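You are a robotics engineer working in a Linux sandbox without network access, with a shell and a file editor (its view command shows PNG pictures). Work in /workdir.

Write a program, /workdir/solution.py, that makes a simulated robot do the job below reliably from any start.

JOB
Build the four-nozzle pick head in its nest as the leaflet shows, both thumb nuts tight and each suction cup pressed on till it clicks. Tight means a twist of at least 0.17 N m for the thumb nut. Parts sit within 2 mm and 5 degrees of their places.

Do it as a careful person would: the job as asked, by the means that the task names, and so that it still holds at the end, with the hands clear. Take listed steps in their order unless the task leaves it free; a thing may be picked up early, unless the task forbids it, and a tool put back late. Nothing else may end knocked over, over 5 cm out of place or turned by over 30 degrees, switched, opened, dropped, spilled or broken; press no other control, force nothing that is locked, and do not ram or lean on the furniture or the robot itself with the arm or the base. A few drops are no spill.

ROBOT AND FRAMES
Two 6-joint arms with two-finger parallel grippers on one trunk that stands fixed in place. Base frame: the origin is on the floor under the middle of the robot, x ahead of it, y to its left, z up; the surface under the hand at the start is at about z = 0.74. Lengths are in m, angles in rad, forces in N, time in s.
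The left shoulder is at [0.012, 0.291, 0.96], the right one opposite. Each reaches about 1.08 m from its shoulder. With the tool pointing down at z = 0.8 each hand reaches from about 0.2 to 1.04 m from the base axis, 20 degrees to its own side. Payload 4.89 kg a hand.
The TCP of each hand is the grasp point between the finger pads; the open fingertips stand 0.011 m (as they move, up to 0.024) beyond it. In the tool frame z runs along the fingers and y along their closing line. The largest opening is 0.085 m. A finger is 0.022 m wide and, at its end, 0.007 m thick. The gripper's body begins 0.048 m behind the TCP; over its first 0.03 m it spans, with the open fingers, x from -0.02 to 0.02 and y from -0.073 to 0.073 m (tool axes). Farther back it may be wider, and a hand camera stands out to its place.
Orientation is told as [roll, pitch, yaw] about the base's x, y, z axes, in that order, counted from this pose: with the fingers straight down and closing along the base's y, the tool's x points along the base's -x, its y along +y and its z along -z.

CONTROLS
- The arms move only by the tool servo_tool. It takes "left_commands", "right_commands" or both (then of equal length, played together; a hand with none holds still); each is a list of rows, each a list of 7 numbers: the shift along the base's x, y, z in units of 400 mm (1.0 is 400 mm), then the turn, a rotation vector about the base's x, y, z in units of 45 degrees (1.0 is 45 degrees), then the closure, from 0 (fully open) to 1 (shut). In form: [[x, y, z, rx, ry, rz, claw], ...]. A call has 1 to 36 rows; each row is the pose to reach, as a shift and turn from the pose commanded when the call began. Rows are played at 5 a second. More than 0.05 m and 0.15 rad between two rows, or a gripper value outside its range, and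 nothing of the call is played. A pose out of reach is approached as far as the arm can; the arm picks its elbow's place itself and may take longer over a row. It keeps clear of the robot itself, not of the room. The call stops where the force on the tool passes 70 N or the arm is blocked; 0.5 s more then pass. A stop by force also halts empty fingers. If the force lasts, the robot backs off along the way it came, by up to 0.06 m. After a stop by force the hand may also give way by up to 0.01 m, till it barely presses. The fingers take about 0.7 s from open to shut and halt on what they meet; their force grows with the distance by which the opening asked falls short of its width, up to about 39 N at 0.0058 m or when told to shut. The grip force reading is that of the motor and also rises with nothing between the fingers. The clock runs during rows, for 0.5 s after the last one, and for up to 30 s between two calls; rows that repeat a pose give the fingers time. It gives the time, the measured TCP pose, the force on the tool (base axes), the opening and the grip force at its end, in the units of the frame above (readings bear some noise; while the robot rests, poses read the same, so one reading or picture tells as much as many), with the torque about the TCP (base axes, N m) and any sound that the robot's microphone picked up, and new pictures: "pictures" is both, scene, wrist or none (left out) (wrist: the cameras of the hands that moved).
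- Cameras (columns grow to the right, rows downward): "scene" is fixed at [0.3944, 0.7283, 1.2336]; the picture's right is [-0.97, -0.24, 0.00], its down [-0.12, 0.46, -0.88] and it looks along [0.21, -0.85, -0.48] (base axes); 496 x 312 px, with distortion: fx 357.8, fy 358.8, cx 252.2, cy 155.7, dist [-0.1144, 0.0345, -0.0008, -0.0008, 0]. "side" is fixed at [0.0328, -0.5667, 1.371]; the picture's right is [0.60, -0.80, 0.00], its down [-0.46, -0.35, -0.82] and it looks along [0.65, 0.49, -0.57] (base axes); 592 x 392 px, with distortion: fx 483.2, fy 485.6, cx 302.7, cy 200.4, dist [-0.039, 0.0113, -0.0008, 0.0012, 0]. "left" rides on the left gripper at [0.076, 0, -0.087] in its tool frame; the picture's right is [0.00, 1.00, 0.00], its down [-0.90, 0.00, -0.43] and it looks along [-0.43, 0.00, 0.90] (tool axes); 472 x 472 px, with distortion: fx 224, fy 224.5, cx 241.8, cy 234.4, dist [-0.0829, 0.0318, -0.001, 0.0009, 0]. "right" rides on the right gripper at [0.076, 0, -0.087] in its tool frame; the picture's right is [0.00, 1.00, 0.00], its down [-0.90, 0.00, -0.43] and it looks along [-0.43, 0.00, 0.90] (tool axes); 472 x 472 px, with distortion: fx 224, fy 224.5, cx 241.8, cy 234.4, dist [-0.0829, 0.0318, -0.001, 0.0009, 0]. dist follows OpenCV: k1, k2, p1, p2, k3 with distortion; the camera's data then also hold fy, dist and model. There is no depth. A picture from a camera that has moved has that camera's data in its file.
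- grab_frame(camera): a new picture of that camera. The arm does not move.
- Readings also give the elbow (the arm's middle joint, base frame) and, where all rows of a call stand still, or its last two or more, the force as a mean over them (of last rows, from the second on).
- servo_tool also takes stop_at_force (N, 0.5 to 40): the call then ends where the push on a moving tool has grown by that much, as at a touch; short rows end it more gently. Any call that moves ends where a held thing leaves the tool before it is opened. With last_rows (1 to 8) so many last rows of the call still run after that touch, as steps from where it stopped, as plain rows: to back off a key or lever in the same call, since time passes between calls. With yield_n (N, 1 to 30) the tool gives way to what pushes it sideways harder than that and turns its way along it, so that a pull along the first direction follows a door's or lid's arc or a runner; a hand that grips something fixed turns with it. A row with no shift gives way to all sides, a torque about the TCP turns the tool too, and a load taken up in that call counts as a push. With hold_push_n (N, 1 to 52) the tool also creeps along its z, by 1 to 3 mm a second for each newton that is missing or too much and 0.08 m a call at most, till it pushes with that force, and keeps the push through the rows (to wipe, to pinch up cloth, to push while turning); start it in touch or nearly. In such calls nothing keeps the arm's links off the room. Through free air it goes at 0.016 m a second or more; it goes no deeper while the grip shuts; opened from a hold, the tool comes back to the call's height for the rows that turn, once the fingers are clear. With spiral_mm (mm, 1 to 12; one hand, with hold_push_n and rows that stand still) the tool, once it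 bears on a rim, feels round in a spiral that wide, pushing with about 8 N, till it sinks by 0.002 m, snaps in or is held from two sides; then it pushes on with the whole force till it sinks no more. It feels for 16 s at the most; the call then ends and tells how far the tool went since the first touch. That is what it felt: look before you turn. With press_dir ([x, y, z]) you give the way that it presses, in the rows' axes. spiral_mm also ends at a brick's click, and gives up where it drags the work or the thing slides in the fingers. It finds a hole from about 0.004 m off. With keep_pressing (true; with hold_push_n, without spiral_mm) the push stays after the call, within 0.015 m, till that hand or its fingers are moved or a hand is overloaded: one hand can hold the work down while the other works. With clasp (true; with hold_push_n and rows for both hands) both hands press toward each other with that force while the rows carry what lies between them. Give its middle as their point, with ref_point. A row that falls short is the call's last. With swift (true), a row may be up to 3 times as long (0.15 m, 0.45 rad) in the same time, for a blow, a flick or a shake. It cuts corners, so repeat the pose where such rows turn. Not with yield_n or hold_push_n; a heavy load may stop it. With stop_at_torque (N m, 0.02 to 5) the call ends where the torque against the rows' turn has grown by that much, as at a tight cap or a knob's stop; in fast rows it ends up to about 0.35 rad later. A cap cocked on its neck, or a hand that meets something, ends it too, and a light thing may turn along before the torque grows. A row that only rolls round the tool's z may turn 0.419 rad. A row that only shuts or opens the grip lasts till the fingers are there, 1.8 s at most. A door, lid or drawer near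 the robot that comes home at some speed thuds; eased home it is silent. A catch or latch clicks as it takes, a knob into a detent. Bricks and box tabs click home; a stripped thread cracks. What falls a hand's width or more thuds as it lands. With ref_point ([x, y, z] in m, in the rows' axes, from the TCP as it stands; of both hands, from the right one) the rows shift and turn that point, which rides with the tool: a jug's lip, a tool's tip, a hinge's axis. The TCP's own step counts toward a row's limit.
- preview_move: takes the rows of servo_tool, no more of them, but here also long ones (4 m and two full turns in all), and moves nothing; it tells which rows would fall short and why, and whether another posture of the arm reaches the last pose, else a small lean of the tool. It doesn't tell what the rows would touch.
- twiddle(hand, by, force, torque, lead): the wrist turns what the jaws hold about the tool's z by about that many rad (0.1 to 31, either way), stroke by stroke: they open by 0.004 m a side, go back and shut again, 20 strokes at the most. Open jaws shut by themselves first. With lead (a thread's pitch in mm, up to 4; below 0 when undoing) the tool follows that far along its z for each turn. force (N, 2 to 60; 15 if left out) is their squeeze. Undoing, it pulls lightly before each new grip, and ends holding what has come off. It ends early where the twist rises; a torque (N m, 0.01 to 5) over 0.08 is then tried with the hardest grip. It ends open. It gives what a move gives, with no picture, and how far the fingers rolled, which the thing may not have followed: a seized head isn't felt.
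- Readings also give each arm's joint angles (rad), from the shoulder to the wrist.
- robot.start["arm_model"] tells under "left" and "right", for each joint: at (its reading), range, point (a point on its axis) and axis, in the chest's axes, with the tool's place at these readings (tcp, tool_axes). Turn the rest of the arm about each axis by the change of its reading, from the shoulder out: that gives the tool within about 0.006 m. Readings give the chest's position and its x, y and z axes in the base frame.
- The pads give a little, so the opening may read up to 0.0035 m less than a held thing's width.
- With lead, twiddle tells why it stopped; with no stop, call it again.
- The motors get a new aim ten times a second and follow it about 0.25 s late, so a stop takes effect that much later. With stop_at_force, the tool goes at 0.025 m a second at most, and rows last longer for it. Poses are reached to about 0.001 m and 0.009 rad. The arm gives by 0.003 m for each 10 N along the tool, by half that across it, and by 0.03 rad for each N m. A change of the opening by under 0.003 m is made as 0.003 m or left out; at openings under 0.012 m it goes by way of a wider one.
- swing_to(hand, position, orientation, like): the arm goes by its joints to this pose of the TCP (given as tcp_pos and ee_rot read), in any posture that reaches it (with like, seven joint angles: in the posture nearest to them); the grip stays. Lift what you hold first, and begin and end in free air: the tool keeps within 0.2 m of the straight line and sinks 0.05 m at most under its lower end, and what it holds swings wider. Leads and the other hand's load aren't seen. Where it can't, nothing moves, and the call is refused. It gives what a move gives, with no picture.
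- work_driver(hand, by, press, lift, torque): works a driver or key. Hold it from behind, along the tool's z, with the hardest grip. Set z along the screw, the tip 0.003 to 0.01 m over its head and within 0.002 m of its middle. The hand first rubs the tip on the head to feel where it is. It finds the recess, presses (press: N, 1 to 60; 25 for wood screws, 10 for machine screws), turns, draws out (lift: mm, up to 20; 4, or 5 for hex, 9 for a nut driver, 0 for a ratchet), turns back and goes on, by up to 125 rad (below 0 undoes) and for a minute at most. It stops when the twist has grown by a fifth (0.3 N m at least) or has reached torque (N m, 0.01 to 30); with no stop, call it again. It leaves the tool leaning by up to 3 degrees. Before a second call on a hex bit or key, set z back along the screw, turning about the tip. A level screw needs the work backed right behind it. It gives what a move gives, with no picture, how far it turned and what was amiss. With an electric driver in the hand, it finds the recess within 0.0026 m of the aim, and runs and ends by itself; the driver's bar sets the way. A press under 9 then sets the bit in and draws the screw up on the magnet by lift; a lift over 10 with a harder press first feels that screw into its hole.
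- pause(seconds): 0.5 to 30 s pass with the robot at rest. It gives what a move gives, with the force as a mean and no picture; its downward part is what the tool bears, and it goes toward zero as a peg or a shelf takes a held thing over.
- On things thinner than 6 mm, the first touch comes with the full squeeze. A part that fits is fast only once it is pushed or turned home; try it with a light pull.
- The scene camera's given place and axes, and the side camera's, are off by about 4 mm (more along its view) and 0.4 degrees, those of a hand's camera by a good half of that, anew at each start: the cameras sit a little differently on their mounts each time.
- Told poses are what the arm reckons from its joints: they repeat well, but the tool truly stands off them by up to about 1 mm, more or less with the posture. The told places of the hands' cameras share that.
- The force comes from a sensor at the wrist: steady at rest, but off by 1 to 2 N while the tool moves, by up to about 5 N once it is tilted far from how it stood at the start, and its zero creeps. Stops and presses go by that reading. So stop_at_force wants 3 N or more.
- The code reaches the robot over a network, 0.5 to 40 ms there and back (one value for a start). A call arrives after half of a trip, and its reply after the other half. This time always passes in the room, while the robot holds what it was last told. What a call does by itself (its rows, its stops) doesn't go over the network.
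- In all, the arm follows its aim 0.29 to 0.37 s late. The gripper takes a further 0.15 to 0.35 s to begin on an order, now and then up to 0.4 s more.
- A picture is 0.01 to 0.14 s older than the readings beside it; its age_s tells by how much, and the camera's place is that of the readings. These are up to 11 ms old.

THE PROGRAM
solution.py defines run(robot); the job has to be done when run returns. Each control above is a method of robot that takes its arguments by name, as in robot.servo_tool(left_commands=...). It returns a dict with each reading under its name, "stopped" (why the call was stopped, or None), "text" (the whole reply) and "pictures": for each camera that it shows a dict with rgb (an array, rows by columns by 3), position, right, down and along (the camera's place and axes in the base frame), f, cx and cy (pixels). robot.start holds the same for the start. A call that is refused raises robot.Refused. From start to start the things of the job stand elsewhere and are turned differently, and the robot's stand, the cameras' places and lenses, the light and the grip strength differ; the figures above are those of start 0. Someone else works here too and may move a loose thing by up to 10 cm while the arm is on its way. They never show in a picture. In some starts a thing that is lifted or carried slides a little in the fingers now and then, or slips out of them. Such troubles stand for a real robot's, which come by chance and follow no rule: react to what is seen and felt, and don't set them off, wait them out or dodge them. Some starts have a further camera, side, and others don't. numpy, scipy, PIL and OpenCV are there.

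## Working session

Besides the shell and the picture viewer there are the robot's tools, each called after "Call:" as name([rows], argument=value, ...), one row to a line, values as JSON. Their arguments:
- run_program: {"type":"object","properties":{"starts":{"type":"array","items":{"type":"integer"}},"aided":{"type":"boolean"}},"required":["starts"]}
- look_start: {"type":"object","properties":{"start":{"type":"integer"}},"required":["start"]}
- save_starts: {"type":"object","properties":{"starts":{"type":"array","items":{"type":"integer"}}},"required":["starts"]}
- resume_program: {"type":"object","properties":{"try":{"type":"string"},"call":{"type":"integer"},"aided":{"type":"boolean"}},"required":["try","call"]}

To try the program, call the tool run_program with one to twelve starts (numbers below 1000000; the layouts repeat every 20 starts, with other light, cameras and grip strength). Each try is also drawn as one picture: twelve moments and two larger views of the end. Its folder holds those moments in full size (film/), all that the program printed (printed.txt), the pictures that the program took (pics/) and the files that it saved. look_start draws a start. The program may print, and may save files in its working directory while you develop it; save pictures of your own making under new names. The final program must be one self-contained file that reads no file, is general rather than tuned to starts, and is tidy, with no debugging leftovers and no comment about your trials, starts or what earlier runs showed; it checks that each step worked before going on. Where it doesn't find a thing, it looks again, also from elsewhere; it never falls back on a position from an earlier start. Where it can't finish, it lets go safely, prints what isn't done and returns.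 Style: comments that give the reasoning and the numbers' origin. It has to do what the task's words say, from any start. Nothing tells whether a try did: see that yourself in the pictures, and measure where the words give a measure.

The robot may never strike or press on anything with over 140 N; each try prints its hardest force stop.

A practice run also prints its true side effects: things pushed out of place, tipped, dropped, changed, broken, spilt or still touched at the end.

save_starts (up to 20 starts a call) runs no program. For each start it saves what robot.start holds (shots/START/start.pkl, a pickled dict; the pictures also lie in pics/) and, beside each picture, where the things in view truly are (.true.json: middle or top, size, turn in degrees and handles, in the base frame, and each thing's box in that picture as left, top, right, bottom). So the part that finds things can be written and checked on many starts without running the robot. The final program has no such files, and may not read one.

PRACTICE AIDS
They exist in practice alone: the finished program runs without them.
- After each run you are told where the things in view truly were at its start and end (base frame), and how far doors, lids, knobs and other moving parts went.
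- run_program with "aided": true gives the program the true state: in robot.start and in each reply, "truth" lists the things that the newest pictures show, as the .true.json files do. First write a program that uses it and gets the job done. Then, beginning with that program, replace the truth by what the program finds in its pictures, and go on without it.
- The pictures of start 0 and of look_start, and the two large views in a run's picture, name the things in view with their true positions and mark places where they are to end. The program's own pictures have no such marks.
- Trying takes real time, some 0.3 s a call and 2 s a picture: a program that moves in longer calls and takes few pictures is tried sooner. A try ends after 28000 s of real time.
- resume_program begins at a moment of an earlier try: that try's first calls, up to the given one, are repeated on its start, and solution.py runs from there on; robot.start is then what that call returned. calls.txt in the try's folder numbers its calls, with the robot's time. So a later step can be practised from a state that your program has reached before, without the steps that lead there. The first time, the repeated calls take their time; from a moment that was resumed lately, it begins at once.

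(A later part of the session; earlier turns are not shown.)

Call:
run_program(starts=[103,104,105,106,108,114,1107,1110,1113,1116])

```text
start 103: the program ran to its end; ended at 643 s after 374 calls; force stops 0; side effects: none; picture: runs/016_start103/film.png
truly, at the start (base frame, m): manifold block middle [0.74, 0.018, 0.777], turned -82.0 degrees; guide bush middle [0.549, 0.372, 0.753], turned -23.0 degrees; nozzle shaft middle [0.521, 0.206, 0.777], turned -95.0 degrees; guide bush middle [0.684, 0.111, 0.753], turned -71.0 degrees; nozzle shaft middle [0.518, 0.164, 0.777], turned -95.0 degrees; guide bush middle [0.463, 0.038, 0.748], turned 167.0 degrees; nozzle shaft middle [0.515, 0.122, 0.777], turned -95.0 degrees; guide bush middle [0.679, 0.365, 0.753], turned 149.0 degrees; nozzle shaft middle [0.511, 0.08, 0.777], turned -95.0 degrees; spacer sleeve middle [0.654, 0.059, 0.747], turned 93.0 degrees; spacer sleeve middle [0.567, -0.191, 0.767], turned 148.0 degrees; keeper bar middle [0.418, -0.197, 0.744], turned 78.0 degrees; suction cup middle [0.407, -0.246, 0.759], turned -91.0 degrees; suction cup middle [0.392, -0.338, 0.751], turned -147.0 degrees; suction cup middle [0.658, -0.379, 0.751], turned -165.0 degrees; suction cup middle [0.575, -0.12, 0.761], turned 24.0 degrees
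truly, at the end (base frame, m): manifold block middle [0.605, -0.01, 0.787], turned -90.0 degrees; guide bush middle [0.605, -0.023, 0.773], turned -25.0 degrees; nozzle shaft middle [0.518, 0.204, 0.766], turned 5.0 degrees; guide bush middle [0.606, 0.029, 0.773], turned -72.0 degrees; nozzle shaft middle [0.605, -0.022, 0.797], turned -97.0 degrees; guide bush middle [0.605, -0.049, 0.773], turned 155.0 degrees; nozzle shaft middle [0.606, 0.003, 0.797], turned -105.0 degrees; guide bush middle [0.606, 0.003, 0.773], turned 149.0 degrees; nozzle shaft middle [0.606, 0.029, 0.797], turned -95.0 degrees; spacer sleeve middle [0.654, 0.059, 0.747], turned 93.0 degrees; spacer sleeve middle [0.567, -0.191, 0.767], turned 148.0 degrees; keeper bar middle [0.418, -0.197, 0.744], turned 78.0 degrees; suction cup middle [0.407, -0.246, 0.759], turned -91.0 degrees; suction cup middle [0.392, -0.338, 0.751], turned -147.0 degrees; suction cup middle [0.658, -0.379, 0.751], turned -165.0 degrees; suction cup middle [0.575, -0.12, 0.761], turned 24.0 degrees
the shaft is not plain to see in its place; trying again
the shaft did not go home; trying again
the shaft did not go home; trying again
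the shaft did not go home; trying again
the shaft did not go home; trying again
the shaft is not plain to see in its place; trying again
Not fitted: shaft, shaft, sleeve, sleeve, bar, nut, nut, black cup, black cup, blue cup, blue cup

start 104: the program ran to its end; ended at 542 s after 341 calls; force stops 0; side effects: none; picture: runs/016_start104/film.png
truly, at the start (base frame, m): manifold block middle [0.724, 0.021, 0.777], turned 112.0 degrees; guide bush middle [0.707, 0.206, 0.753], turned -179.0 degrees; nozzle shaft middle [0.631, 0.285, 0.777], turned -90.0 degrees; guide bush middle [0.6, 0.024, 0.763], turned -86.0 degrees; nozzle shaft middle [0.631, 0.243, 0.777], turned -90.0 degrees; guide bush middle [0.447, 0.065, 0.748], turned 11.0 degrees; nozzle shaft middle [0.631, 0.201, 0.777], turned -90.0 degrees; guide bush middle [0.674, 0.27, 0.753], turned -171.0 degrees; nozzle shaft middle [0.631, 0.159, 0.777], turned -90.0 degrees; spacer sleeve middle [0.717, -0.359, 0.757], turned 98.0 degrees; spacer sleeve middle [0.745, -0.108, 0.757], turned 83.0 degrees; keeper bar middle [0.423, 0.167, 0.744], turned 101.0 degrees; suction cup middle [0.457, -0.08, 0.751], turned -129.0 degrees; suction cup middle [0.675, -0.166, 0.747], turned -89.0 degrees; suction cup middle [0.398, -0.099, 0.751], turned 110.0 degrees; suction cup middle [0.682, -0.235, 0.751], turned -50.0 degrees
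truly, at the end (base frame, m): manifold block middle [0.605, -0.01, 0.787], turned 90.0 degrees; guide bush middle [0.605, 0.003, 0.773], turned -179.0 degrees; nozzle shaft middle [0.631, 0.285, 0.777], turned -90.0 degrees; guide bush middle [0.605, 0.029, 0.773], turned -80.0 degrees; nozzle shaft middle [0.773, 0.143, 0.748], turned 140.0 degrees; guide bush middle [0.606, -0.049, 0.773], turned -46.0 degrees; nozzle shaft middle [0.636, 0.191, 0.765], turned -162.0 degrees; guide bush middle [0.605, -0.023, 0.773], turned 113.0 degrees; nozzle shaft middle [0.605, 0.029, 0.797], turned -95.0 degrees; spacer sleeve middle [0.717, -0.359, 0.757], turned 98.0 degrees; spacer sleeve middle [0.745, -0.108, 0.757], turned 83.0 degrees; keeper bar middle [0.423, 0.167, 0.744], turned 101.0 degrees; suction cup middle [0.457, -0.08, 0.751], turned -129.0 degrees; suction cup middle [0.675, -0.166, 0.747], turned -89.0 degrees; suction cup middle [0.398, -0.099, 0.751], turned 110.0 degrees; suction cup middle [0.682, -0.235, 0.751], turned -50.0 degrees
the shaft is not plain to see in its place; trying again
the shaft did not go home; trying again
the shaft did not go home; trying again
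the fingers missed the shaft; trying again
the shaft did not go home; trying again
the shaft did not go home; trying again
the shaft did not go home; trying again
the shaft did not go home; trying again
the shaft did not go home; trying again
Not fitted: shaft, shaft, shaft, shaft, sleeve, sleeve, bar, nut, nut, black cup, black cup, blue cup, blue cup

start 105: the program ran to its end; ended at 551 s after 330 calls; force stops 0; side effects: none; picture: runs/016_start105/film.png
truly, at the start (base frame, m): manifold block middle [0.828, -0.111, 0.777], turned 82.0 degrees; guide bush middle [0.592, -0.035, 0.753], turned 33.0 degrees; nozzle shaft middle [0.684, 0.166, 0.777], turned -119.0 degrees; guide bush middle [0.534, -0.097, 0.753], turned 63.0 degrees; nozzle shaft middle [0.663, 0.13, 0.777], turned -119.0 degrees; guide bush middle [0.703, -0.084, 0.763], turned 135.0 degrees; nozzle shaft middle [0.643, 0.093, 0.777], turned -119.0 degrees; guide bush middle [0.859, 0.089, 0.753], turned 98.0 degrees; nozzle shaft middle [0.622, 0.056, 0.777], turned -119.0 degrees; spacer sleeve middle [0.57, -0.297, 0.757], turned 21.0 degrees; spacer sleeve middle [0.489, -0.286, 0.747], turned -82.0 degrees; keeper bar middle [0.521, -0.287, 0.744], turned -84.0 degrees; suction cup middle [0.577, -0.088, 0.751], turned 137.0 degrees; suction cup middle [0.617, -0.254, 0.751], turned 39.0 degrees; suction cup middle [0.841, 0.038, 0.751], turned -129.0 degrees; suction cup middle [0.705, -0.264, 0.76], turned 123.0 degrees
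truly, at the end (base frame, m): manifold block middle [0.705, -0.06, 0.787], turned 90.0 degrees; guide bush middle [0.705, -0.021, 0.773], turned 35.0 degrees; nozzle shaft middle [0.684, 0.167, 0.777], turned -119.0 degrees; guide bush middle [0.706, -0.047, 0.773], turned 62.0 degrees; nozzle shaft middle [0.663, 0.13, 0.777], turned -117.0 degrees; guide bush middle [0.705, -0.074, 0.773], turned 135.0 degrees; nozzle shaft middle [0.632, 0.087, 0.766], turned 3.0 degrees; guide bush middle [0.705, -0.1, 0.773], turned 98.0 degrees; nozzle shaft middle [0.705, -0.021, 0.797], turned -117.0 degrees; spacer sleeve middle [0.57, -0.297, 0.757], turned 21.0 degrees; spacer sleeve middle [0.489, -0.286, 0.747], turned -82.0 degrees; keeper bar middle [0.521, -0.287, 0.744], turned -84.0 degrees; suction cup middle [0.577, -0.088, 0.751], turned 137.0 degrees; suction cup middle [0.617, -0.254, 0.751], turned 39.0 degrees; suction cup middle [0.841, 0.038, 0.751], turned -129.0 degrees; suction cup middle [0.705, -0.264, 0.76], turned 123.0 degrees
the shaft is not plain to see in its place; trying again
the shaft did not go home; trying again
the shaft did not go home; trying again
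the shaft did not go home; trying again
the shaft did not go home; trying again
the shaft did not go home; trying again
the shaft did not go home; trying again
the shaft is not plain to see in its place; trying again
the shaft did not go home; trying again
Not fitted: shaft, shaft, shaft, shaft, sleeve, sleeve, bar, nut, nut, black cup, black cup, blue cup, blue cup

start 106: the program ran to its end; ended at 582 s after 341 calls; force stops 0; side effects: none; picture: runs/016_start106/film.png
truly, at the start (base frame, m): manifold block middle [0.73, 0.006, 0.777], turned -89.0 degrees; guide bush middle [0.57, 0.098, 0.748], turned -87.0 degrees; nozzle shaft middle [0.661, 0.247, 0.777], turned -87.0 degrees; guide bush middle [0.523, 0.045, 0.753], turned -90.0 degrees; nozzle shaft middle [0.664, 0.205, 0.777], turned -87.0 degrees; guide bush middle [0.5, -0.075, 0.753], turned -24.0 degrees; nozzle shaft middle [0.666, 0.163, 0.777], turned -87.0 degrees; guide bush middle [0.741, 0.208, 0.753], turned -165.0 degrees; nozzle shaft middle [0.668, 0.121, 0.777], turned -87.0 degrees; spacer sleeve middle [0.596, -0.285, 0.767], turned -49.0 degrees; spacer sleeve middle [0.662, -0.218, 0.757], turned -127.0 degrees; keeper bar middle [0.523, 0.185, 0.744], turned 98.0 degrees; suction cup middle [0.451, -0.118, 0.751], turned -96.0 degrees; suction cup middle [0.529, 0.007, 0.751], turned -96.0 degrees; suction cup middle [0.492, -0.116, 0.751], turned -128.0 degrees; suction cup middle [0.432, -0.169, 0.751], turned -47.0 degrees
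truly, at the end (base frame, m): manifold block middle [0.605, -0.06, 0.787], turned -90.0 degrees; guide bush middle [0.606, -0.099, 0.773], turned -97.0 degrees; nozzle shaft middle [0.665, 0.216, 0.766], turned -178.0 degrees; guide bush middle [0.605, -0.021, 0.773], turned -91.0 degrees; nozzle shaft middle [0.605, -0.073, 0.797], turned -88.0 degrees; guide bush middle [0.605, -0.047, 0.773], turned -24.0 degrees; nozzle shaft middle [0.606, -0.047, 0.797], turned -86.0 degrees; guide bush middle [0.605, -0.073, 0.773], turned -165.0 degrees; nozzle shaft middle [0.606, -0.021, 0.797], turned -81.0 degrees; spacer sleeve middle [0.596, -0.285, 0.767], turned -49.0 degrees; spacer sleeve middle [0.662, -0.218, 0.757], turned -127.0 degrees; keeper bar middle [0.523, 0.185, 0.744], turned 98.0 degrees; suction cup middle [0.451, -0.118, 0.751], turned -96.0 degrees; suction cup middle [0.529, 0.007, 0.751], turned -96.0 degrees; suction cup middle [0.492, -0.116, 0.751], turned -128.0 degrees; suction cup middle [0.432, -0.169, 0.751], turned -47.0 degrees
the shaft is not plain to see in its place; trying again
the shaft did not go home; trying again
the shaft did not go home; trying again
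the shaft did not go home; trying again
the shaft did not go home; trying again
the shaft did not go home; trying again
the shaft did not go home; trying again
the shaft did not go home; trying again
the shaft did not go home; trying again
Not fitted: shaft, shaft, sleeve, sleeve, bar, nut, nut, black cup, black cup, blue cup, blue cup

start 108: the program ran to its end; ended at 603 s after 350 calls; force stops 0; side effects: none; picture: runs/016_start108/film.png
truly, at the start (base frame, m): manifold block middle [0.773, -0.149, 0.777], turned 111.0 degrees; guide bush middle [0.527, 0.163, 0.748], turned 11.0 degrees; nozzle shaft middle [0.629, 0.342, 0.777], turned -94.0 degrees; guide bush middle [0.765, 0.08, 0.753], turned -100.0 degrees; nozzle shaft middle [0.627, 0.3, 0.777], turned -94.0 degrees; guide bush middle [0.589, 0.424, 0.753], turned 59.0 degrees; nozzle shaft middle [0.624, 0.258, 0.777], turned -94.0 degrees; guide bush middle [0.737, 0.191, 0.753], turned -110.0 degrees; nozzle shaft middle [0.622, 0.216, 0.777], turned -94.0 degrees; spacer sleeve middle [0.528, -0.179, 0.757], turned 2.0 degrees; spacer sleeve middle [0.516, 0.009, 0.757], turned -134.0 degrees; keeper bar middle [0.49, 0.074, 0.744], turned -126.0 degrees; suction cup middle [0.774, -0.352, 0.751], turned -88.0 degrees; suction cup middle [0.505, -0.079, 0.751], turned -105.0 degrees; suction cup middle [0.504, 0.093, 0.759], turned -172.0 degrees; suction cup middle [0.654, -0.223, 0.76], turned -56.0 degrees
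truly, at the end (base frame, m): manifold block middle [0.655, 0.04, 0.787], turned 90.0 degrees; guide bush middle [0.655, 0.001, 0.773], turned 43.0 degrees; nozzle shaft middle [0.63, 0.342, 0.777], turned -94.0 degrees; guide bush middle [0.655, 0.079, 0.773], turned -97.0 degrees; nozzle shaft middle [0.627, 0.3, 0.777], turned -94.0 degrees; guide bush middle [0.655, 0.027, 0.773], turned 58.0 degrees; nozzle shaft middle [0.625, 0.223, 0.766], turned 161.0 degrees; guide bush middle [0.656, 0.053, 0.773], turned -109.0 degrees; nozzle shaft middle [0.655, 0.079, 0.797], turned -97.0 degrees; spacer sleeve middle [0.528, -0.179, 0.757], turned 2.0 degrees; spacer sleeve middle [0.516, 0.009, 0.757], turned -134.0 degrees; keeper bar middle [0.49, 0.074, 0.744], turned -126.0 degrees; suction cup middle [0.774, -0.352, 0.751], turned -88.0 degrees; suction cup middle [0.505, -0.079, 0.751], turned -105.0 degrees; suction cup middle [0.504, 0.093, 0.759], turned -172.0 degrees; thumb nut middle [0.445, 0.15, 0.747], turned -53.0 degrees
the bush is not plain to see in its place; trying again
the shaft is not plain to see in its place; trying again
the shaft did not go home; trying again
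the shaft did not go home; trying again
the shaft did not go home; trying again
the shaft did not go home; trying again
the shaft did not go home; trying again
the shaft did not go home; trying again
the shaft did not go home; trying again
the shaft did not go home; trying again
Not fitted: shaft, shaft, shaft, shaft, sleeve, sleeve, bar, nut, nut, black cup, black cup, blue cup, blue cup

start 114: the program ran to its end; ended at 708 s after 407 calls; force stops 0; side effects: none; picture: runs/016_start114/film.png
truly, at the start (base frame, m): manifold block middle [0.786, -0.044, 0.777], turned -89.0 degrees; guide bush middle [0.725, 0.108, 0.753], turned -167.0 degrees; nozzle shaft middle [0.687, 0.309, 0.777], turned -79.0 degrees; guide bush middle [0.715, 0.364, 0.753], turned 124.0 degrees; nozzle shaft middle [0.695, 0.268, 0.777], turned -79.0 degrees; guide bush middle [0.578, 0.117, 0.753], turned -159.0 degrees; nozzle shaft middle [0.703, 0.227, 0.777], turned -79.0 degrees; guide bush middle [0.651, -0.035, 0.758], turned -89.0 degrees; nozzle shaft middle [0.711, 0.186, 0.777], turned -79.0 degrees; spacer sleeve middle [0.536, -0.086, 0.757], turned -167.0 degrees; spacer sleeve middle [0.728, -0.011, 0.757], turned 46.0 degrees; keeper bar middle [0.414, 0.082, 0.744], turned -116.0 degrees; suction cup middle [0.661, 0.045, 0.761], turned 56.0 degrees; suction cup middle [0.548, -0.123, 0.751], turned 152.0 degrees; suction cup middle [0.758, -0.262, 0.751], turned 93.0 degrees; suction cup middle [0.521, 0.075, 0.751], turned 156.0 degrees
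truly, at the end (base frame, m): manifold block middle [0.655, -0.01, 0.787], turned -90.0 degrees; guide bush middle [0.655, 0.029, 0.773], turned -165.0 degrees; nozzle shaft middle [0.687, 0.31, 0.777], turned -75.0 degrees; guide bush middle [0.655, -0.049, 0.773], turned 125.0 degrees; nozzle shaft middle [0.655, 0.029, 0.797], turned -79.0 degrees; guide bush middle [0.656, 0.003, 0.773], turned -160.0 degrees; nozzle shaft middle [0.706, 0.247, 0.766], turned -4.0 degrees; guide bush middle [0.655, -0.023, 0.773], turned -122.0 degrees; nozzle shaft middle [0.721, 0.205, 0.766], turned -23.0 degrees; spacer sleeve middle [0.536, -0.086, 0.757], turned -167.0 degrees; spacer sleeve middle [0.728, -0.011, 0.757], turned 46.0 degrees; keeper bar middle [0.414, 0.082, 0.744], turned -116.0 degrees; suction cup middle [0.549, -0.004, 0.751], turned 56.0 degrees; suction cup middle [0.548, -0.123, 0.751], turned 152.0 degrees; suction cup middle [0.758, -0.262, 0.751], turned 93.0 degrees; suction cup middle [0.521, 0.075, 0.751], turned 156.0 degrees
the shaft is not plain to see in its place; trying again
the shaft did not go home; trying again
the shaft is not plain to see in its place; trying again
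the shaft is not plain to see in its place; trying again
the shaft did not go home; trying again
the shaft did not go home; trying again
the shaft did not go home; trying again
the shaft did not go home; trying again
the shaft did not go home; trying again
Not fitted: shaft, shaft, shaft, shaft, sleeve, sleeve, bar, nut, nut, black cup, black cup, blue cup, blue cup

start 1107: the program ran to its end; ended at 546 s after 356 calls; force stops 0; side effects: none; picture: runs/016_start1107/film.png
truly, at the start (base frame, m): manifold block middle [0.69, 0.052, 0.777], turned -114.0 degrees; guide bush middle [0.474, 0.166, 0.761], turned 10.0 degrees; nozzle shaft middle [0.635, 0.308, 0.777], turned -93.0 degrees; guide bush middle [0.669, 0.364, 0.753], turned 22.0 degrees; nozzle shaft middle [0.633, 0.266, 0.777], turned -93.0 degrees; guide bush middle [0.582, 0.399, 0.753], turned -99.0 degrees; nozzle shaft middle [0.631, 0.224, 0.777], turned -93.0 degrees; guide bush middle [0.49, -0.023, 0.753], turned 174.0 degrees; nozzle shaft middle [0.628, 0.182, 0.777], turned -93.0 degrees; spacer sleeve middle [0.761, -0.091, 0.757], turned -20.0 degrees; spacer sleeve middle [0.413, -0.106, 0.757], turned -80.0 degrees; keeper bar middle [0.394, 0.155, 0.744], turned 16.0 degrees; suction cup middle [0.698, -0.11, 0.751], turned 115.0 degrees; suction cup middle [0.494, -0.277, 0.751], turned 89.0 degrees; suction cup middle [0.784, -0.165, 0.751], turned 32.0 degrees; suction cup middle [0.419, -0.196, 0.751], turned -8.0 degrees
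truly, at the end (base frame, m): manifold block middle [0.605, 0.048, 0.79], turned 90.0 degrees; guide bush middle [0.541, 0.099, 0.748], turned 7.0 degrees; nozzle shaft middle [0.635, 0.308, 0.777], turned -93.0 degrees; guide bush middle [0.669, 0.364, 0.753], turned 22.0 degrees; nozzle shaft middle [0.633, 0.266, 0.777], turned -93.0 degrees; guide bush middle [0.582, 0.399, 0.753], turned -99.0 degrees; nozzle shaft middle [0.631, 0.224, 0.777], turned -93.0 degrees; guide bush middle [0.605, 0.087, 0.777], turned 173.0 degrees; nozzle shaft middle [0.628, 0.182, 0.777], turned -93.0 degrees; spacer sleeve middle [0.761, -0.091, 0.757], turned -20.0 degrees; spacer sleeve middle [0.413, -0.106, 0.757], turned -80.0 degrees; keeper bar middle [0.394, 0.155, 0.744], turned 16.0 degrees; suction cup middle [0.698, -0.11, 0.751], turned 115.0 degrees; suction cup middle [0.494, -0.277, 0.751], turned 89.0 degrees; suction cup middle [0.784, -0.165, 0.751], turned 32.0 degrees; suction cup middle [0.419, -0.196, 0.751], turned -8.0 degrees
the block did not go home; trying again
sabotage; trying again
the block did not go home; trying again
the left hand was stopped: stopped in row 4 (left hand): the held thing left the tool; the commanded pose is now the measured one; trying again
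the block is not plain to see in its place; trying again
the block did not go home; trying again
the bush is not plain to see in its place; trying again
the bush is not plain to see in its place; trying again
sabotage; trying again
the bush is not plain to see in its place; trying again
the bush is not plain to see in its place; trying again
the bush is not plain to see in its place; trying again
the bush is not plain to see in its place; trying again
the bush is not plain to see in its place; trying again
the bush is not plain to see in its place; trying again
Not fitted: bush, bush, bush, bush, shaft, shaft, shaft, shaft, sleeve, sleeve, bar, nut, nut, black cup, black cup, blue cup, blue cup

start 1110: the program ran to its end; ended at 638 s after 388 calls; force stops 0; side effects: none; picture: runs/016_start1110/film.png
truly, at the start (base frame, m): manifold block middle [0.667, -0.004, 0.777], turned 102.0 degrees; guide bush middle [0.458, 0.17, 0.753], turned 82.0 degrees; nozzle shaft middle [0.64, 0.263, 0.777], turned -94.0 degrees; guide bush middle [0.478, 0.116, 0.753], turned 102.0 degrees; nozzle shaft middle [0.637, 0.221, 0.777], turned -94.0 degrees; guide bush middle [0.522, 0.301, 0.753], turned 46.0 degrees; nozzle shaft middle [0.634, 0.179, 0.777], turned -94.0 degrees; guide bush middle [0.523, -0.185, 0.753], turned 30.0 degrees; nozzle shaft middle [0.631, 0.137, 0.777], turned -94.0 degrees; spacer sleeve middle [0.54, -0.105, 0.757], turned -13.0 degrees; spacer sleeve middle [0.508, 0.01, 0.757], turned -116.0 degrees; keeper bar middle [0.463, -0.155, 0.744], turned -84.0 degrees; suction cup middle [0.635, -0.237, 0.76], turned 91.0 degrees; suction cup middle [0.488, -0.025, 0.751], turned -18.0 degrees; suction cup middle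 [0.604, -0.024, 0.761], turned 176.0 degrees; suction cup middle [0.624, -0.436, 0.751], turned -23.0 degrees
truly, at the end (base frame, m): manifold block middle [0.605, -0.06, 0.787], turned 90.0 degrees; guide bush middle [0.605, -0.073, 0.773], turned 82.0 degrees; nozzle shaft middle [0.64, 0.263, 0.777], turned -94.0 degrees; guide bush middle [0.605, -0.047, 0.773], turned 102.0 degrees; nozzle shaft middle [0.641, 0.185, 0.766], turned -178.0 degrees; guide bush middle [0.605, -0.1, 0.773], turned 46.0 degrees; nozzle shaft middle [0.714, -0.059, 0.748], turned -173.0 degrees; guide bush middle [0.605, -0.022, 0.773], turned 30.0 degrees; nozzle shaft middle [0.602, -0.034, 0.793], turned 141.0 degrees; spacer sleeve middle [0.54, -0.105, 0.757], turned -13.0 degrees; spacer sleeve middle [0.508, 0.01, 0.757], turned -116.0 degrees; keeper bar middle [0.463, -0.155, 0.744], turned -84.0 degrees; suction cup middle [0.635, -0.237, 0.76], turned 91.0 degrees; suction cup middle [0.488, -0.025, 0.751], turned -18.0 degrees; suction cup middle [0.43, 0.036, 0.751], turned 176.0 degrees; suction cup middle [0.624, -0.436, 0.751], turned -23.0 degrees
sabotage; trying again
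the shaft is not plain to see in its place; trying again
sabotage; trying again
the shaft did not go home; trying again
the shaft did not go home; trying again
the shaft did not go home; trying again
the shaft did not go home; trying again
the shaft did not go home; trying again
the shaft did not go home; trying again
the shaft did not go home; trying again
Not fitted: shaft, shaft, shaft, shaft, sleeve, sleeve, bar, nut, nut, black cup, black cup, blue cup, blue cup

start 1113: the program ran to its end; ended at 217 s after 92 calls; force stops 0; side effects: none; picture: runs/016_start1113/film.png
truly, at the start (base frame, m): manifold block middle [0.511, 0.069, 0.777], turned -163.0 degrees; guide bush middle [0.517, 0.225, 0.753], turned -63.0 degrees; nozzle shaft middle [0.771, 0.254, 0.777], turned -122.0 degrees; guide bush middle [0.656, 0.362, 0.753], turned 46.0 degrees; nozzle shaft middle [0.749, 0.218, 0.777], turned -122.0 degrees; guide bush middle [0.652, 0.255, 0.753], turned 151.0 degrees; nozzle shaft middle [0.726, 0.183, 0.777], turned -122.0 degrees; guide bush middle [0.711, -0.121, 0.753], turned 45.0 degrees; nozzle shaft middle [0.704, 0.147, 0.777], turned -122.0 degrees; spacer sleeve middle [0.726, 0.086, 0.757], turned 158.0 degrees; spacer sleeve middle [0.568, -0.128, 0.757], turned -115.0 degrees; keeper bar middle [0.526, -0.037, 0.744], turned 19.0 degrees; suction cup middle [0.896, -0.314, 0.751], turned -176.0 degrees; suction cup middle [0.653, -0.056, 0.761], turned -154.0 degrees; suction cup middle [0.793, -0.194, 0.751], turned -91.0 degrees; suction cup middle [0.511, -0.308, 0.751], turned 147.0 degrees
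truly, at the end (base frame, m): manifold block middle [0.511, 0.069, 0.777], turned -163.0 degrees; guide bush middle [0.517, 0.225, 0.753], turned -63.0 degrees; nozzle shaft middle [0.771, 0.254, 0.777], turned -122.0 degrees; guide bush middle [0.656, 0.362, 0.753], turned 46.0 degrees; nozzle shaft middle [0.749, 0.218, 0.777], turned -122.0 degrees; guide bush middle [0.652, 0.255, 0.753], turned 151.0 degrees; nozzle shaft middle [0.726, 0.183, 0.777], turned -122.0 degrees; guide bush middle [0.711, -0.121, 0.753], turned 45.0 degrees; nozzle shaft middle [0.704, 0.147, 0.777], turned -122.0 degrees; spacer sleeve middle [0.726, 0.086, 0.757], turned 158.0 degrees; spacer sleeve middle [0.568, -0.128, 0.757], turned -115.0 degrees; keeper bar middle [0.534, -0.059, 0.744], turned 35.0 degrees; suction cup middle [0.896, -0.314, 0.751], turned -176.0 degrees; suction cup middle [0.49, -0.141, 0.751], turned -153.0 degrees; suction cup middle [0.793, -0.194, 0.751], turned -91.0 degrees; suction cup middle [0.511, -0.308, 0.751], turned 147.0 degrees
sabotage; trying again
the block did not go home; trying again
the block did not go home; trying again
the block did not go home; trying again
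the block did not go home; trying again
the block did not go home; trying again
the block did not go home; trying again
the block did not go home; trying again
the block did not go home; trying again
Not fitted: block, bush, bush, bush, bush, shaft, shaft, shaft, shaft, sleeve, sleeve, bar, nut, nut, black cup, black cup, blue cup, blue cup

start 1116: the program ran to its end; ended at 601 s after 354 calls; force stops 0; side effects: none; picture: runs/016_start1116/film.png
truly, at the start (base frame, m): manifold block middle [0.849, -0.074, 0.777], turned -86.0 degrees; guide bush middle [0.811, 0.249, 0.753], turned 137.0 degrees; nozzle shaft middle [0.781, 0.185, 0.777], turned -90.0 degrees; guide bush middle [0.746, -0.002, 0.763], turned -169.0 degrees; nozzle shaft middle [0.781, 0.143, 0.777], turned -90.0 degrees; guide bush middle [0.689, 0.174, 0.753], turned 12.0 degrees; nozzle shaft middle [0.781, 0.101, 0.777], turned -90.0 degrees; guide bush middle [0.823, 0.209, 0.753], turned 77.0 degrees; nozzle shaft middle [0.781, 0.059, 0.777], turned -90.0 degrees; spacer sleeve middle [0.854, -0.405, 0.757], turned -133.0 degrees; spacer sleeve middle [0.84, -0.496, 0.757], turned -5.0 degrees; keeper bar middle [0.599, -0.094, 0.744], turned 169.0 degrees; suction cup middle [0.625, -0.181, 0.751], turned -77.0 degrees; suction cup middle [0.581, -0.339, 0.751], turned 10.0 degrees; suction cup middle [0.916, -0.428, 0.751], turned -147.0 degrees; suction cup middle [0.829, -0.455, 0.751], turned 30.0 degrees
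truly, at the end (base frame, m): manifold block middle [0.755, -0.11, 0.787], turned -90.0 degrees; guide bush middle [0.755, -0.123, 0.773], turned 137.0 degrees; nozzle shaft middle [0.779, 0.189, 0.777], turned -89.0 degrees; guide bush middle [0.755, -0.071, 0.773], turned -169.0 degrees; nozzle shaft middle [0.78, 0.147, 0.777], turned -106.0 degrees; guide bush middle [0.754, -0.149, 0.773], turned 11.0 degrees; nozzle shaft middle [0.787, 0.06, 0.766], turned -159.0 degrees; guide bush middle [0.755, -0.097, 0.773], turned 105.0 degrees; nozzle shaft middle [0.755, -0.07, 0.797], turned -90.0 degrees; spacer sleeve middle [0.854, -0.405, 0.757], turned -133.0 degrees; spacer sleeve middle [0.84, -0.496, 0.757], turned -5.0 degrees; keeper bar middle [0.599, -0.094, 0.744], turned 169.0 degrees; suction cup middle [0.625, -0.181, 0.751], turned -77.0 degrees; suction cup middle [0.581, -0.339, 0.751], turned 10.0 degrees; suction cup middle [0.916, -0.428, 0.751], turned -147.0 degrees; suction cup middle [0.829, -0.455, 0.751], turned 30.0 degrees
the left hand was stopped: stopped in row 6 (left hand): the held thing left the tool; the commanded pose is now the measured one; trying again
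the shaft did not go home; trying again
the shaft is not plain to see in its place; trying again
sabotage; trying again
the shaft did not go home; trying again
the shaft did not go home; trying again
the shaft did not go home; trying again
the shaft did not go home; trying again
the shaft did not go home; trying again
the shaft did not go home; trying again
Not fitted: shaft, shaft, shaft, sleeve, sleeve, bar, nut, nut, black cup, black cup, blue cup, blue cup
```

```bash
cd /workdir && grep -h "seated shaft" runs/016_*/dev.txt | head -50; echo; grep -h "seated shaft" runs/014_*/dev.txt | head -20; echo; sed -n '/STEP 5/,$p' runs/016_start105/dev.txt | head -90
```

```text
#125 17s seated shaft [0.63 0.66 0.67 0.63 0.57 0.46 0.41 0.4 0.38 0.32]
#135 17s seated shaft [0.41 0.42 0.45 0.41 0.35 0.37 0.3 0.27 0.27 0.33]
#145 17s seated shaft [0.31 0.37 0.36 0.36 0.34 0.32 0.32 0.32 0.32 0.32]
#150 18s seated shaft [0.15 0.17 0.18 0.2 0.21 0.22 0.2 0.18 0.16 0.13]
#134 18s seated shaft [0 0 0 0.02 0.01 0.02 0.07 0.12 0.13 0.13]
#138 18s seated shaft [0.1 0.16 0.22 0.2 0.18 0.16 0.16 0.14 0.12 0.11]
#124 21s seated shaft [0 0 0 0.01 0.02 0 0.03 0.03 0.06 0.09]
#128 22s seated shaft [0.1 0.12 0.19 0.2 0.22 0.2 0.14 0.15 0.15 0.15]
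#146 36s seated shaft [0.48 0.55 0.61 0.61 0.53 0.42 0.35 0.32 0.28 0.25]
#156 36s seated shaft [0.45 0.5 0.49 0.46 0.42 0.34 0.29 0.31 0.33 0.29]
#166 36s seated shaft [0.26 0.33 0.39 0.37 0.4 0.32 0.27 0.25 0.28 0.33]
#171 37s seated shaft [0.07 0.1 0.1 0.12 0.1 0.09 0.08 0.07 0.09 0.08]
#149 43s seated shaft [0 0 0 0.02 0.03 0.06 0.05 0.07 0.07 0.11]
#153 43s seated shaft [0.17 0.16 0.2 0.23 0.23 0.19 0.16 0.16 0.14 0.14]
#155 19s seated shaft [0.1 0.08 0.08 0.04 0.01 0 0 0 0 0]
#159 19s seated shaft [0.04 0.08 0.11 0.11 0.09 0.1 0.09 0.09 0.08 0.07]
#208 53s seated shaft [0.07 0.09 0.11 0.1 0.1 0.15 0.08 0.07 0.1 0.12]
#155 21s seated shaft [0.48 0.57 0.63 0.61 0.48 0.39 0.37 0.34 0.26 0.21]
#145 18s seated shaft [0.45 0.58 0.63 0.61 0.57 0.5 0.42 0.4 0.37 0.33]
#150 19s seated shaft [0.22 0.26 0.28 0.28 0.25 0.22 0.2 0.17 0.16 0.13]
#265 78s seated shaft [0.38 0.5 0.56 0.6 0.58 0.51 0.43 0.4 0.34 0.3]
#270 78s seated shaft [0.18 0.22 0.24 0.25 0.26 0.23 0.21 0.2 0.18 0.17]

#198 30s seated shaft [0.62 0.61 0.6 0.53 0.41 0.41 0.43 0.46 0.45 0.55]
#208 30s seated shaft [0.64 0.62 0.56 0.55 0.45 0.45 0.44 0.51 0.45 0.51]
#222 31s seated shaft [0.65 0.66 0.59 0.47 0.47 0.45 0.45 0.35 0.32 0.32]
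#237 31s seated shaft [0.58 0.55 0.52 0.47 0.43 0.43 0.41 0.36 0.31 0.26]
#119 26s seated shaft [0.63 0.64 0.63 0.58 0.47 0.53 0.54 0.55 0.47 0.47]
#133 27s seated shaft [0.66 0.63 0.59 0.52 0.43 0.41 0.37 0.35 0.33 0.36]
#143 27s seated shaft [0.67 0.63 0.59 0.51 0.48 0.41 0.46 0.47 0.48 0.56]
#153 27s seated shaft [0.61 0.62 0.64 0.61 0.46 0.4 0.42 0.47 0.52 0.56]
#164 28s seated shaft [0.74 0.74 0.78 0.6 0.5 0.5 0.57 0.49 0.51 0.51]
#174 28s seated shaft [0.74 0.72 0.65 0.49 0.5 0.52 0.56 0.51 0.49 0.5]
#206 95s seated shaft [0.55 0.52 0.51 0.46 0.49 0.44 0.44 0.41 0.38 0.39]
#169 30s seated shaft [0.69 0.59 0.51 0.43 0.37 0.36 0.36 0.28 0.25 0.29]
#179 30s seated shaft [0.61 0.67 0.62 0.52 0.44 0.47 0.54 0.55 0.53 0.57]
#189 30s seated shaft [0.7 0.68 0.59 0.5 0.44 0.49 0.59 0.55 0.52 0.51]
#199 31s seated shaft [0.62 0.62 0.6 0.5 0.49 0.52 0.55 0.44 0.46 0.47]
#119 27s seated shaft [0.74 0.58 0.5 0.38 0.28 0.28 0.33 0.28 0.27 0.2]
#129 27s seated shaft [0.66 0.56 0.53 0.52 0.49 0.47 0.47 0.5 0.5 0.57]
#139 27s seated shaft [0.69 0.62 0.6 0.5 0.5 0.49 0.48 0.46 0.49 0.42]
#149 27s seated shaft [0.6 0.63 0.51 0.5 0.41 0.46 0.45 0.52 0.43 0.46]
#179 31s seated shaft [0.71 0.67 0.52 0.51 0.42 0.51 0.48 0.58 0.46 0.47]

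#114 21s ==== STEP 5 shaft 114
#117 21s hover shaft left [0 0 0] 0.553
#119 21s grip shaft [-0.054 0.34 -0.005] 8
#121 21s tap [0.46 -0.235 -0.2] [-0.8 0.4 1.2] stopped in row 1 (left hand): touch
#124 21s follow [0.169 0.2 0]
#124 21s seated shaft [0 0 0 0.01 0.02 0 0.03 0.03 0.06 0.09]
#124 21s PRINT the shaft is not plain to see in its place; trying again
#128 22s seated shaft [0.1 0.12 0.19 0.2 0.22 0.2 0.14 0.15 0.15 0.15]
#166 56s hover shaft left [0 0 0] 0.602
#168 56s grip shaft [0.029 0.237 0.195] 8
#170 56s tap [-0.124 -0.432 43.2] [-1.7 1.5 1.9] stopped in row 1 (left hand): touch
#171 56s tap [-0.024 0.468 43.3] [-1 1.4 1.5] stopped in row 4 (left hand): touch
#172 56s tap [0.276 0.368 43.3] [-1.6 1.5 0] stopped in row 4 (left hand): touch
#173 56s tap [-0.924 -0.032 43.3] [-1.5 1.4 0.6] stopped in row 4 (left hand): touch
#174 56s tap [0.976 0.868 43.1] [-0.3 2.3 1.3] stopped in row 4 (left hand): touch
#175 56s tap [-0.224 -0.632 43.3] [-0.4 2.3 0.8] stopped in row 4 (left hand): touch
#176 56s tap [-0.524 0.268 43.2] [0 0.4 1.5] stopped in row 4 (left hand): touch
#177 56s tap [0.076 -0.632 43.2] [0.2 0.7 -0.1] stopped in row 4 (left hand): touch
#178 56s tap [0.076 -0.332 43.2] [-0.5 1.1 1.4] stopped in row 4 (left hand): touch
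#179 56s tap [0.076 -0.132 43.2] [-0.3 0.7 0.5] stopped in row 4 (left hand): touch
#180 56s tap [1.776 1.268 43.2] [-0.6 0.6 0.3] stopped in row 4 (left hand): touch
#181 56s tap [0.676 1.968 43] [0.5 1.2 1.2] stopped in row 4 (left hand): touch
#182 56s tap [-2.424 0.968 43] [-0.1 1.4 0.8] stopped in row 4 (left hand): touch
#183 56s tap [-2.024 -0.532 43.4] [-0.3 1.2 1.1] stopped in row 4 (left hand): touch
#184 56s tap [-0.224 -2.132 43.4] [-0.7 2.4 0.7] stopped in row 4 (left hand): touch
#185 56s tap [2.076 -0.832 43.5] [-0.5 1.2 0.3] stopped in row 4 (left hand): touch
#185 56s PRINT the shaft did not go home; trying again
#187 57s tap [0.255 -0.418 12.3] [0.3 0.7 0.9] stopped in row 1 (left hand): touch
#188 57s tap [-1.045 0.082 12.4] [0.2 0.2 0.7] stopped in row 4 (left hand): touch
#189 57s tap [1.355 -0.118 12.4] [-0.7 0.4 0.7] stopped in row 4 (left hand): touch
#190 57s tap [-0.845 0.182 12.3] [-0.2 -0.3 1.1] stopped in row 4 (left hand): touch
#191 57s tap [1.155 0.882 12.2] [0.9 0.1 0.2] stopped in row 4 (left hand): touch
#192 57s tap [-0.945 -1.118 12.4] [0.9 -0.2 0.3] stopped in row 4 (left hand): touch
#193 57s tap [-1.045 0.982 12.5] [0.1 0.8 0.2] stopped in row 4 (left hand): touch
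#194 57s tap [0.555 -0.818 12.1] [-0.3 0.1 0.3] stopped in row 4 (left hand): touch
#195 57s tap [0.255 0.082 12.4] [-0.1 0.3 -0.6] stopped in row 4 (left hand): touch
#196 57s tap [-0.845 0.082 12.2] [0.1 0.9 -0.1] stopped in row 4 (left hand): touch
#197 57s tap [2.855 1.082 12.4] [-0.2 0.2 0.1] stopped in row 4 (left hand): touch
#198 57s tap [-0.745 1.882 12.5] [-0.3 -0.2 0.3] stopped in row 4 (left hand): touch
#199 57s tap [-1.645 1.482 12.3] [-1 0.1 0.3] stopped in row 4 (left hand): touch
#200 57s tap [-1.545 -2.018 12.2] [0.8 0 0.3] stopped in row 4 (left hand): touch
#201 57s tap [-0.345 -1.218 12] [-0.5 1.2 -0.7] stopped in row 4 (left hand): touch
#202 57s tap [1.555 -1.718 12] [-0.2 0.3 -0.1] stopped in row 4 (left hand): touch
#202 57s PRINT the shaft did not go home; trying again
#204 57s tap [0.355 -0.218 12] [-0.3 0.1 0.3] stopped in row 1 (left hand): touch
#205 57s tap [-0.445 0.482 12.3] [-0.8 1.5 -0.4] stopped in row 4 (left hand): touch
#206 57s tap [1.255 -0.218 12.3] [0 0.8 -0.4] stopped in row 4 (left hand): touch
#207 57s tap [-0.745 0.082 12.5] [0 0.9 0.1] stopped in row 4 (left hand): touch
#208 57s tap [0.155 0.982 12.5] [-0.1 0.4 -0.4] stopped in row 4 (left hand): touch
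#209 57s tap [-0.245 -1.418 12.2] [0.5 0.8 -0.9] stopped in row 4 (left hand): touch
#210 57s tap [-0.745 1.882 12.5] [0.3 0.6 -0.7] stopped in row 4 (left hand): touch
#211 57s tap [0.455 -1.718 12.1] [0.5 1 0.4] stopped in row 4 (left hand): touch
#212 57s tap [-0.345 0.482 12.2] [-0.2 0.4 0.7] stopped in row 4 (left hand): touch
#213 57s tap [0.155 -0.218 12.2] [0.5 0.3 0.5] stopped in row 4 (left hand): touch
#214 57s tap [1.855 1.582 12.5] [-0.5 0.7 -0.3] stopped in row 4 (left hand): touch
#215 57s tap [0.155 1.782 12.2] [-0.4 0.6 0.5] stopped in row 4 (left hand): touch
#216 57s tap [-1.345 0.982 12.3] [0.3 0.4 0.6] stopped in row 4 (left hand): touch
#217 57s tap [-2.745 -1.218 12.4] [-0.1 0.2 0.7] stopped in row 4 (left hand): touch
#218 57s tap [0.155 -2.218 12.2] [-0.1 1.2 0.9] stopped in row 4 (left hand): touch
#219 57s tap [1.655 -0.918 12.1] [0 0.4 0.4] stopped in row 4 (left hand): touch
#219 57s PRINT the shaft did not go home; trying again
#221 58s tap [0.155 -0.418 12.3] [-0.7 0.7 1] stopped in row 1 (left hand): touch
#222 58s tap [0.155 0.182 12.3] [-0.4 0.2 0.4] stopped in row 4 (left hand): touch
#223 58s tap [1.155 -0.318 12.2] [-0.1 0.7 0.6] stopped in row 4 (left hand): touch
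#224 58s tap [-1.545 0.382 12.5] [0.5 1 -0.3] stopped in row 4 (left hand): touch
#225 58s tap [0.855 1.282 12.3] [0.2 0.3 0.7] stopped in row 4 (left hand): touch
#226 58s tap [-0.745 -1.418 12] [0.2 0.5 0.5] stopped in row 4 (left hand): touch
#227 58s tap [-0.345 1.382 12.1] [-0.4 0.2 0.9] stopped in row 4 (left hand): touch
#228 58s tap [0.355 -1.118 12.2] [-0.1 0.7 0.8] stopped in row 4 (left hand): touch
#229 58s tap [-0.545 -0.218 12] [0.3 0.9 0.1] stopped in row 4 (left hand): touch
#230 58s tap [0.555 -0.218 12.1] [0.1 1.2 0.3] stopped in row 4 (left hand): touch
#231 58s tap [1.655 1.582 12.2] [0 1.1 0.6] stopped in row 4 (left hand): touch
#232 58s tap [-0.245 2.082 12.2] [-0.7 0.7 0.5] stopped in row 4 (left hand): touch
#233 58s tap [-2.045 1.382 12.3] [-1 0.2 0.7] stopped in row 4 (left hand): touch
#234 58s tap [-1.845 -1.418 12.2] [-0.1 1 1.2] stopped in row 4 (left hand): touch
#235 58s tap [0.155 -2.318 12.1] [-0.6 0.7 0] stopped in row 4 (left hand): touch
#236 58s tap [2.055 -0.918 12.3] [-0.2 1.2 -0.1] stopped in row 4 (left hand): touch
#236 58s PRINT the shaft did not go home; trying again
#238 58s tap [-0.045 0.082 12.3] [0 1.2 -0.2] stopped in row 1 (left hand): touch
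#239 58s tap [0.055 0.082 12.2] [-0.4 0.4 -0.1] stopped in row 4 (left hand): touch
#240 58s tap [1.655 -0.618 12.1] [-0.1 1.2 0.5] stopped in row 4 (left hand): touch
#241 58s tap [-2.245 -0.118 12.1] [-0.2 0.6 -0.1] stopped in row 4 (left hand): touch
#242 58s tap [1.455 0.982 12] [-0.3 1.2 0.4] stopped in row 4 (left hand): touch
#243 58s tap [-1.545 -0.618 12.1] [-0.3 0.8 -0.4] stopped in row 4 (left hand): touch
#244 58s tap [0.255 0.482 12.1] [-0.1 0.9 0.4] stopped in row 4 (left hand): touch
#245 58s tap [0.755 -0.818 12.1] [-1 1.2 0.4] stopped in row 4 (left hand): touch
#246 58s tap [-0.445 -0.318 12.1] [-0.4 0.5 0.7] stopped in row 4 (left hand): touch
#247 58s tap [0.155 0.182 12.4] [0.3 0.4 -0.1] stopped in row 4 (left hand): touch
#248 58s tap [1.655 1.882 11.8] [-0.5 1.5 0] stopped in row 4 (left hand): touch
#249 58s tap [-0.345 1.882 12.1] [0.1 0.5 0.6] stopped in row 4 (left hand): touch
```

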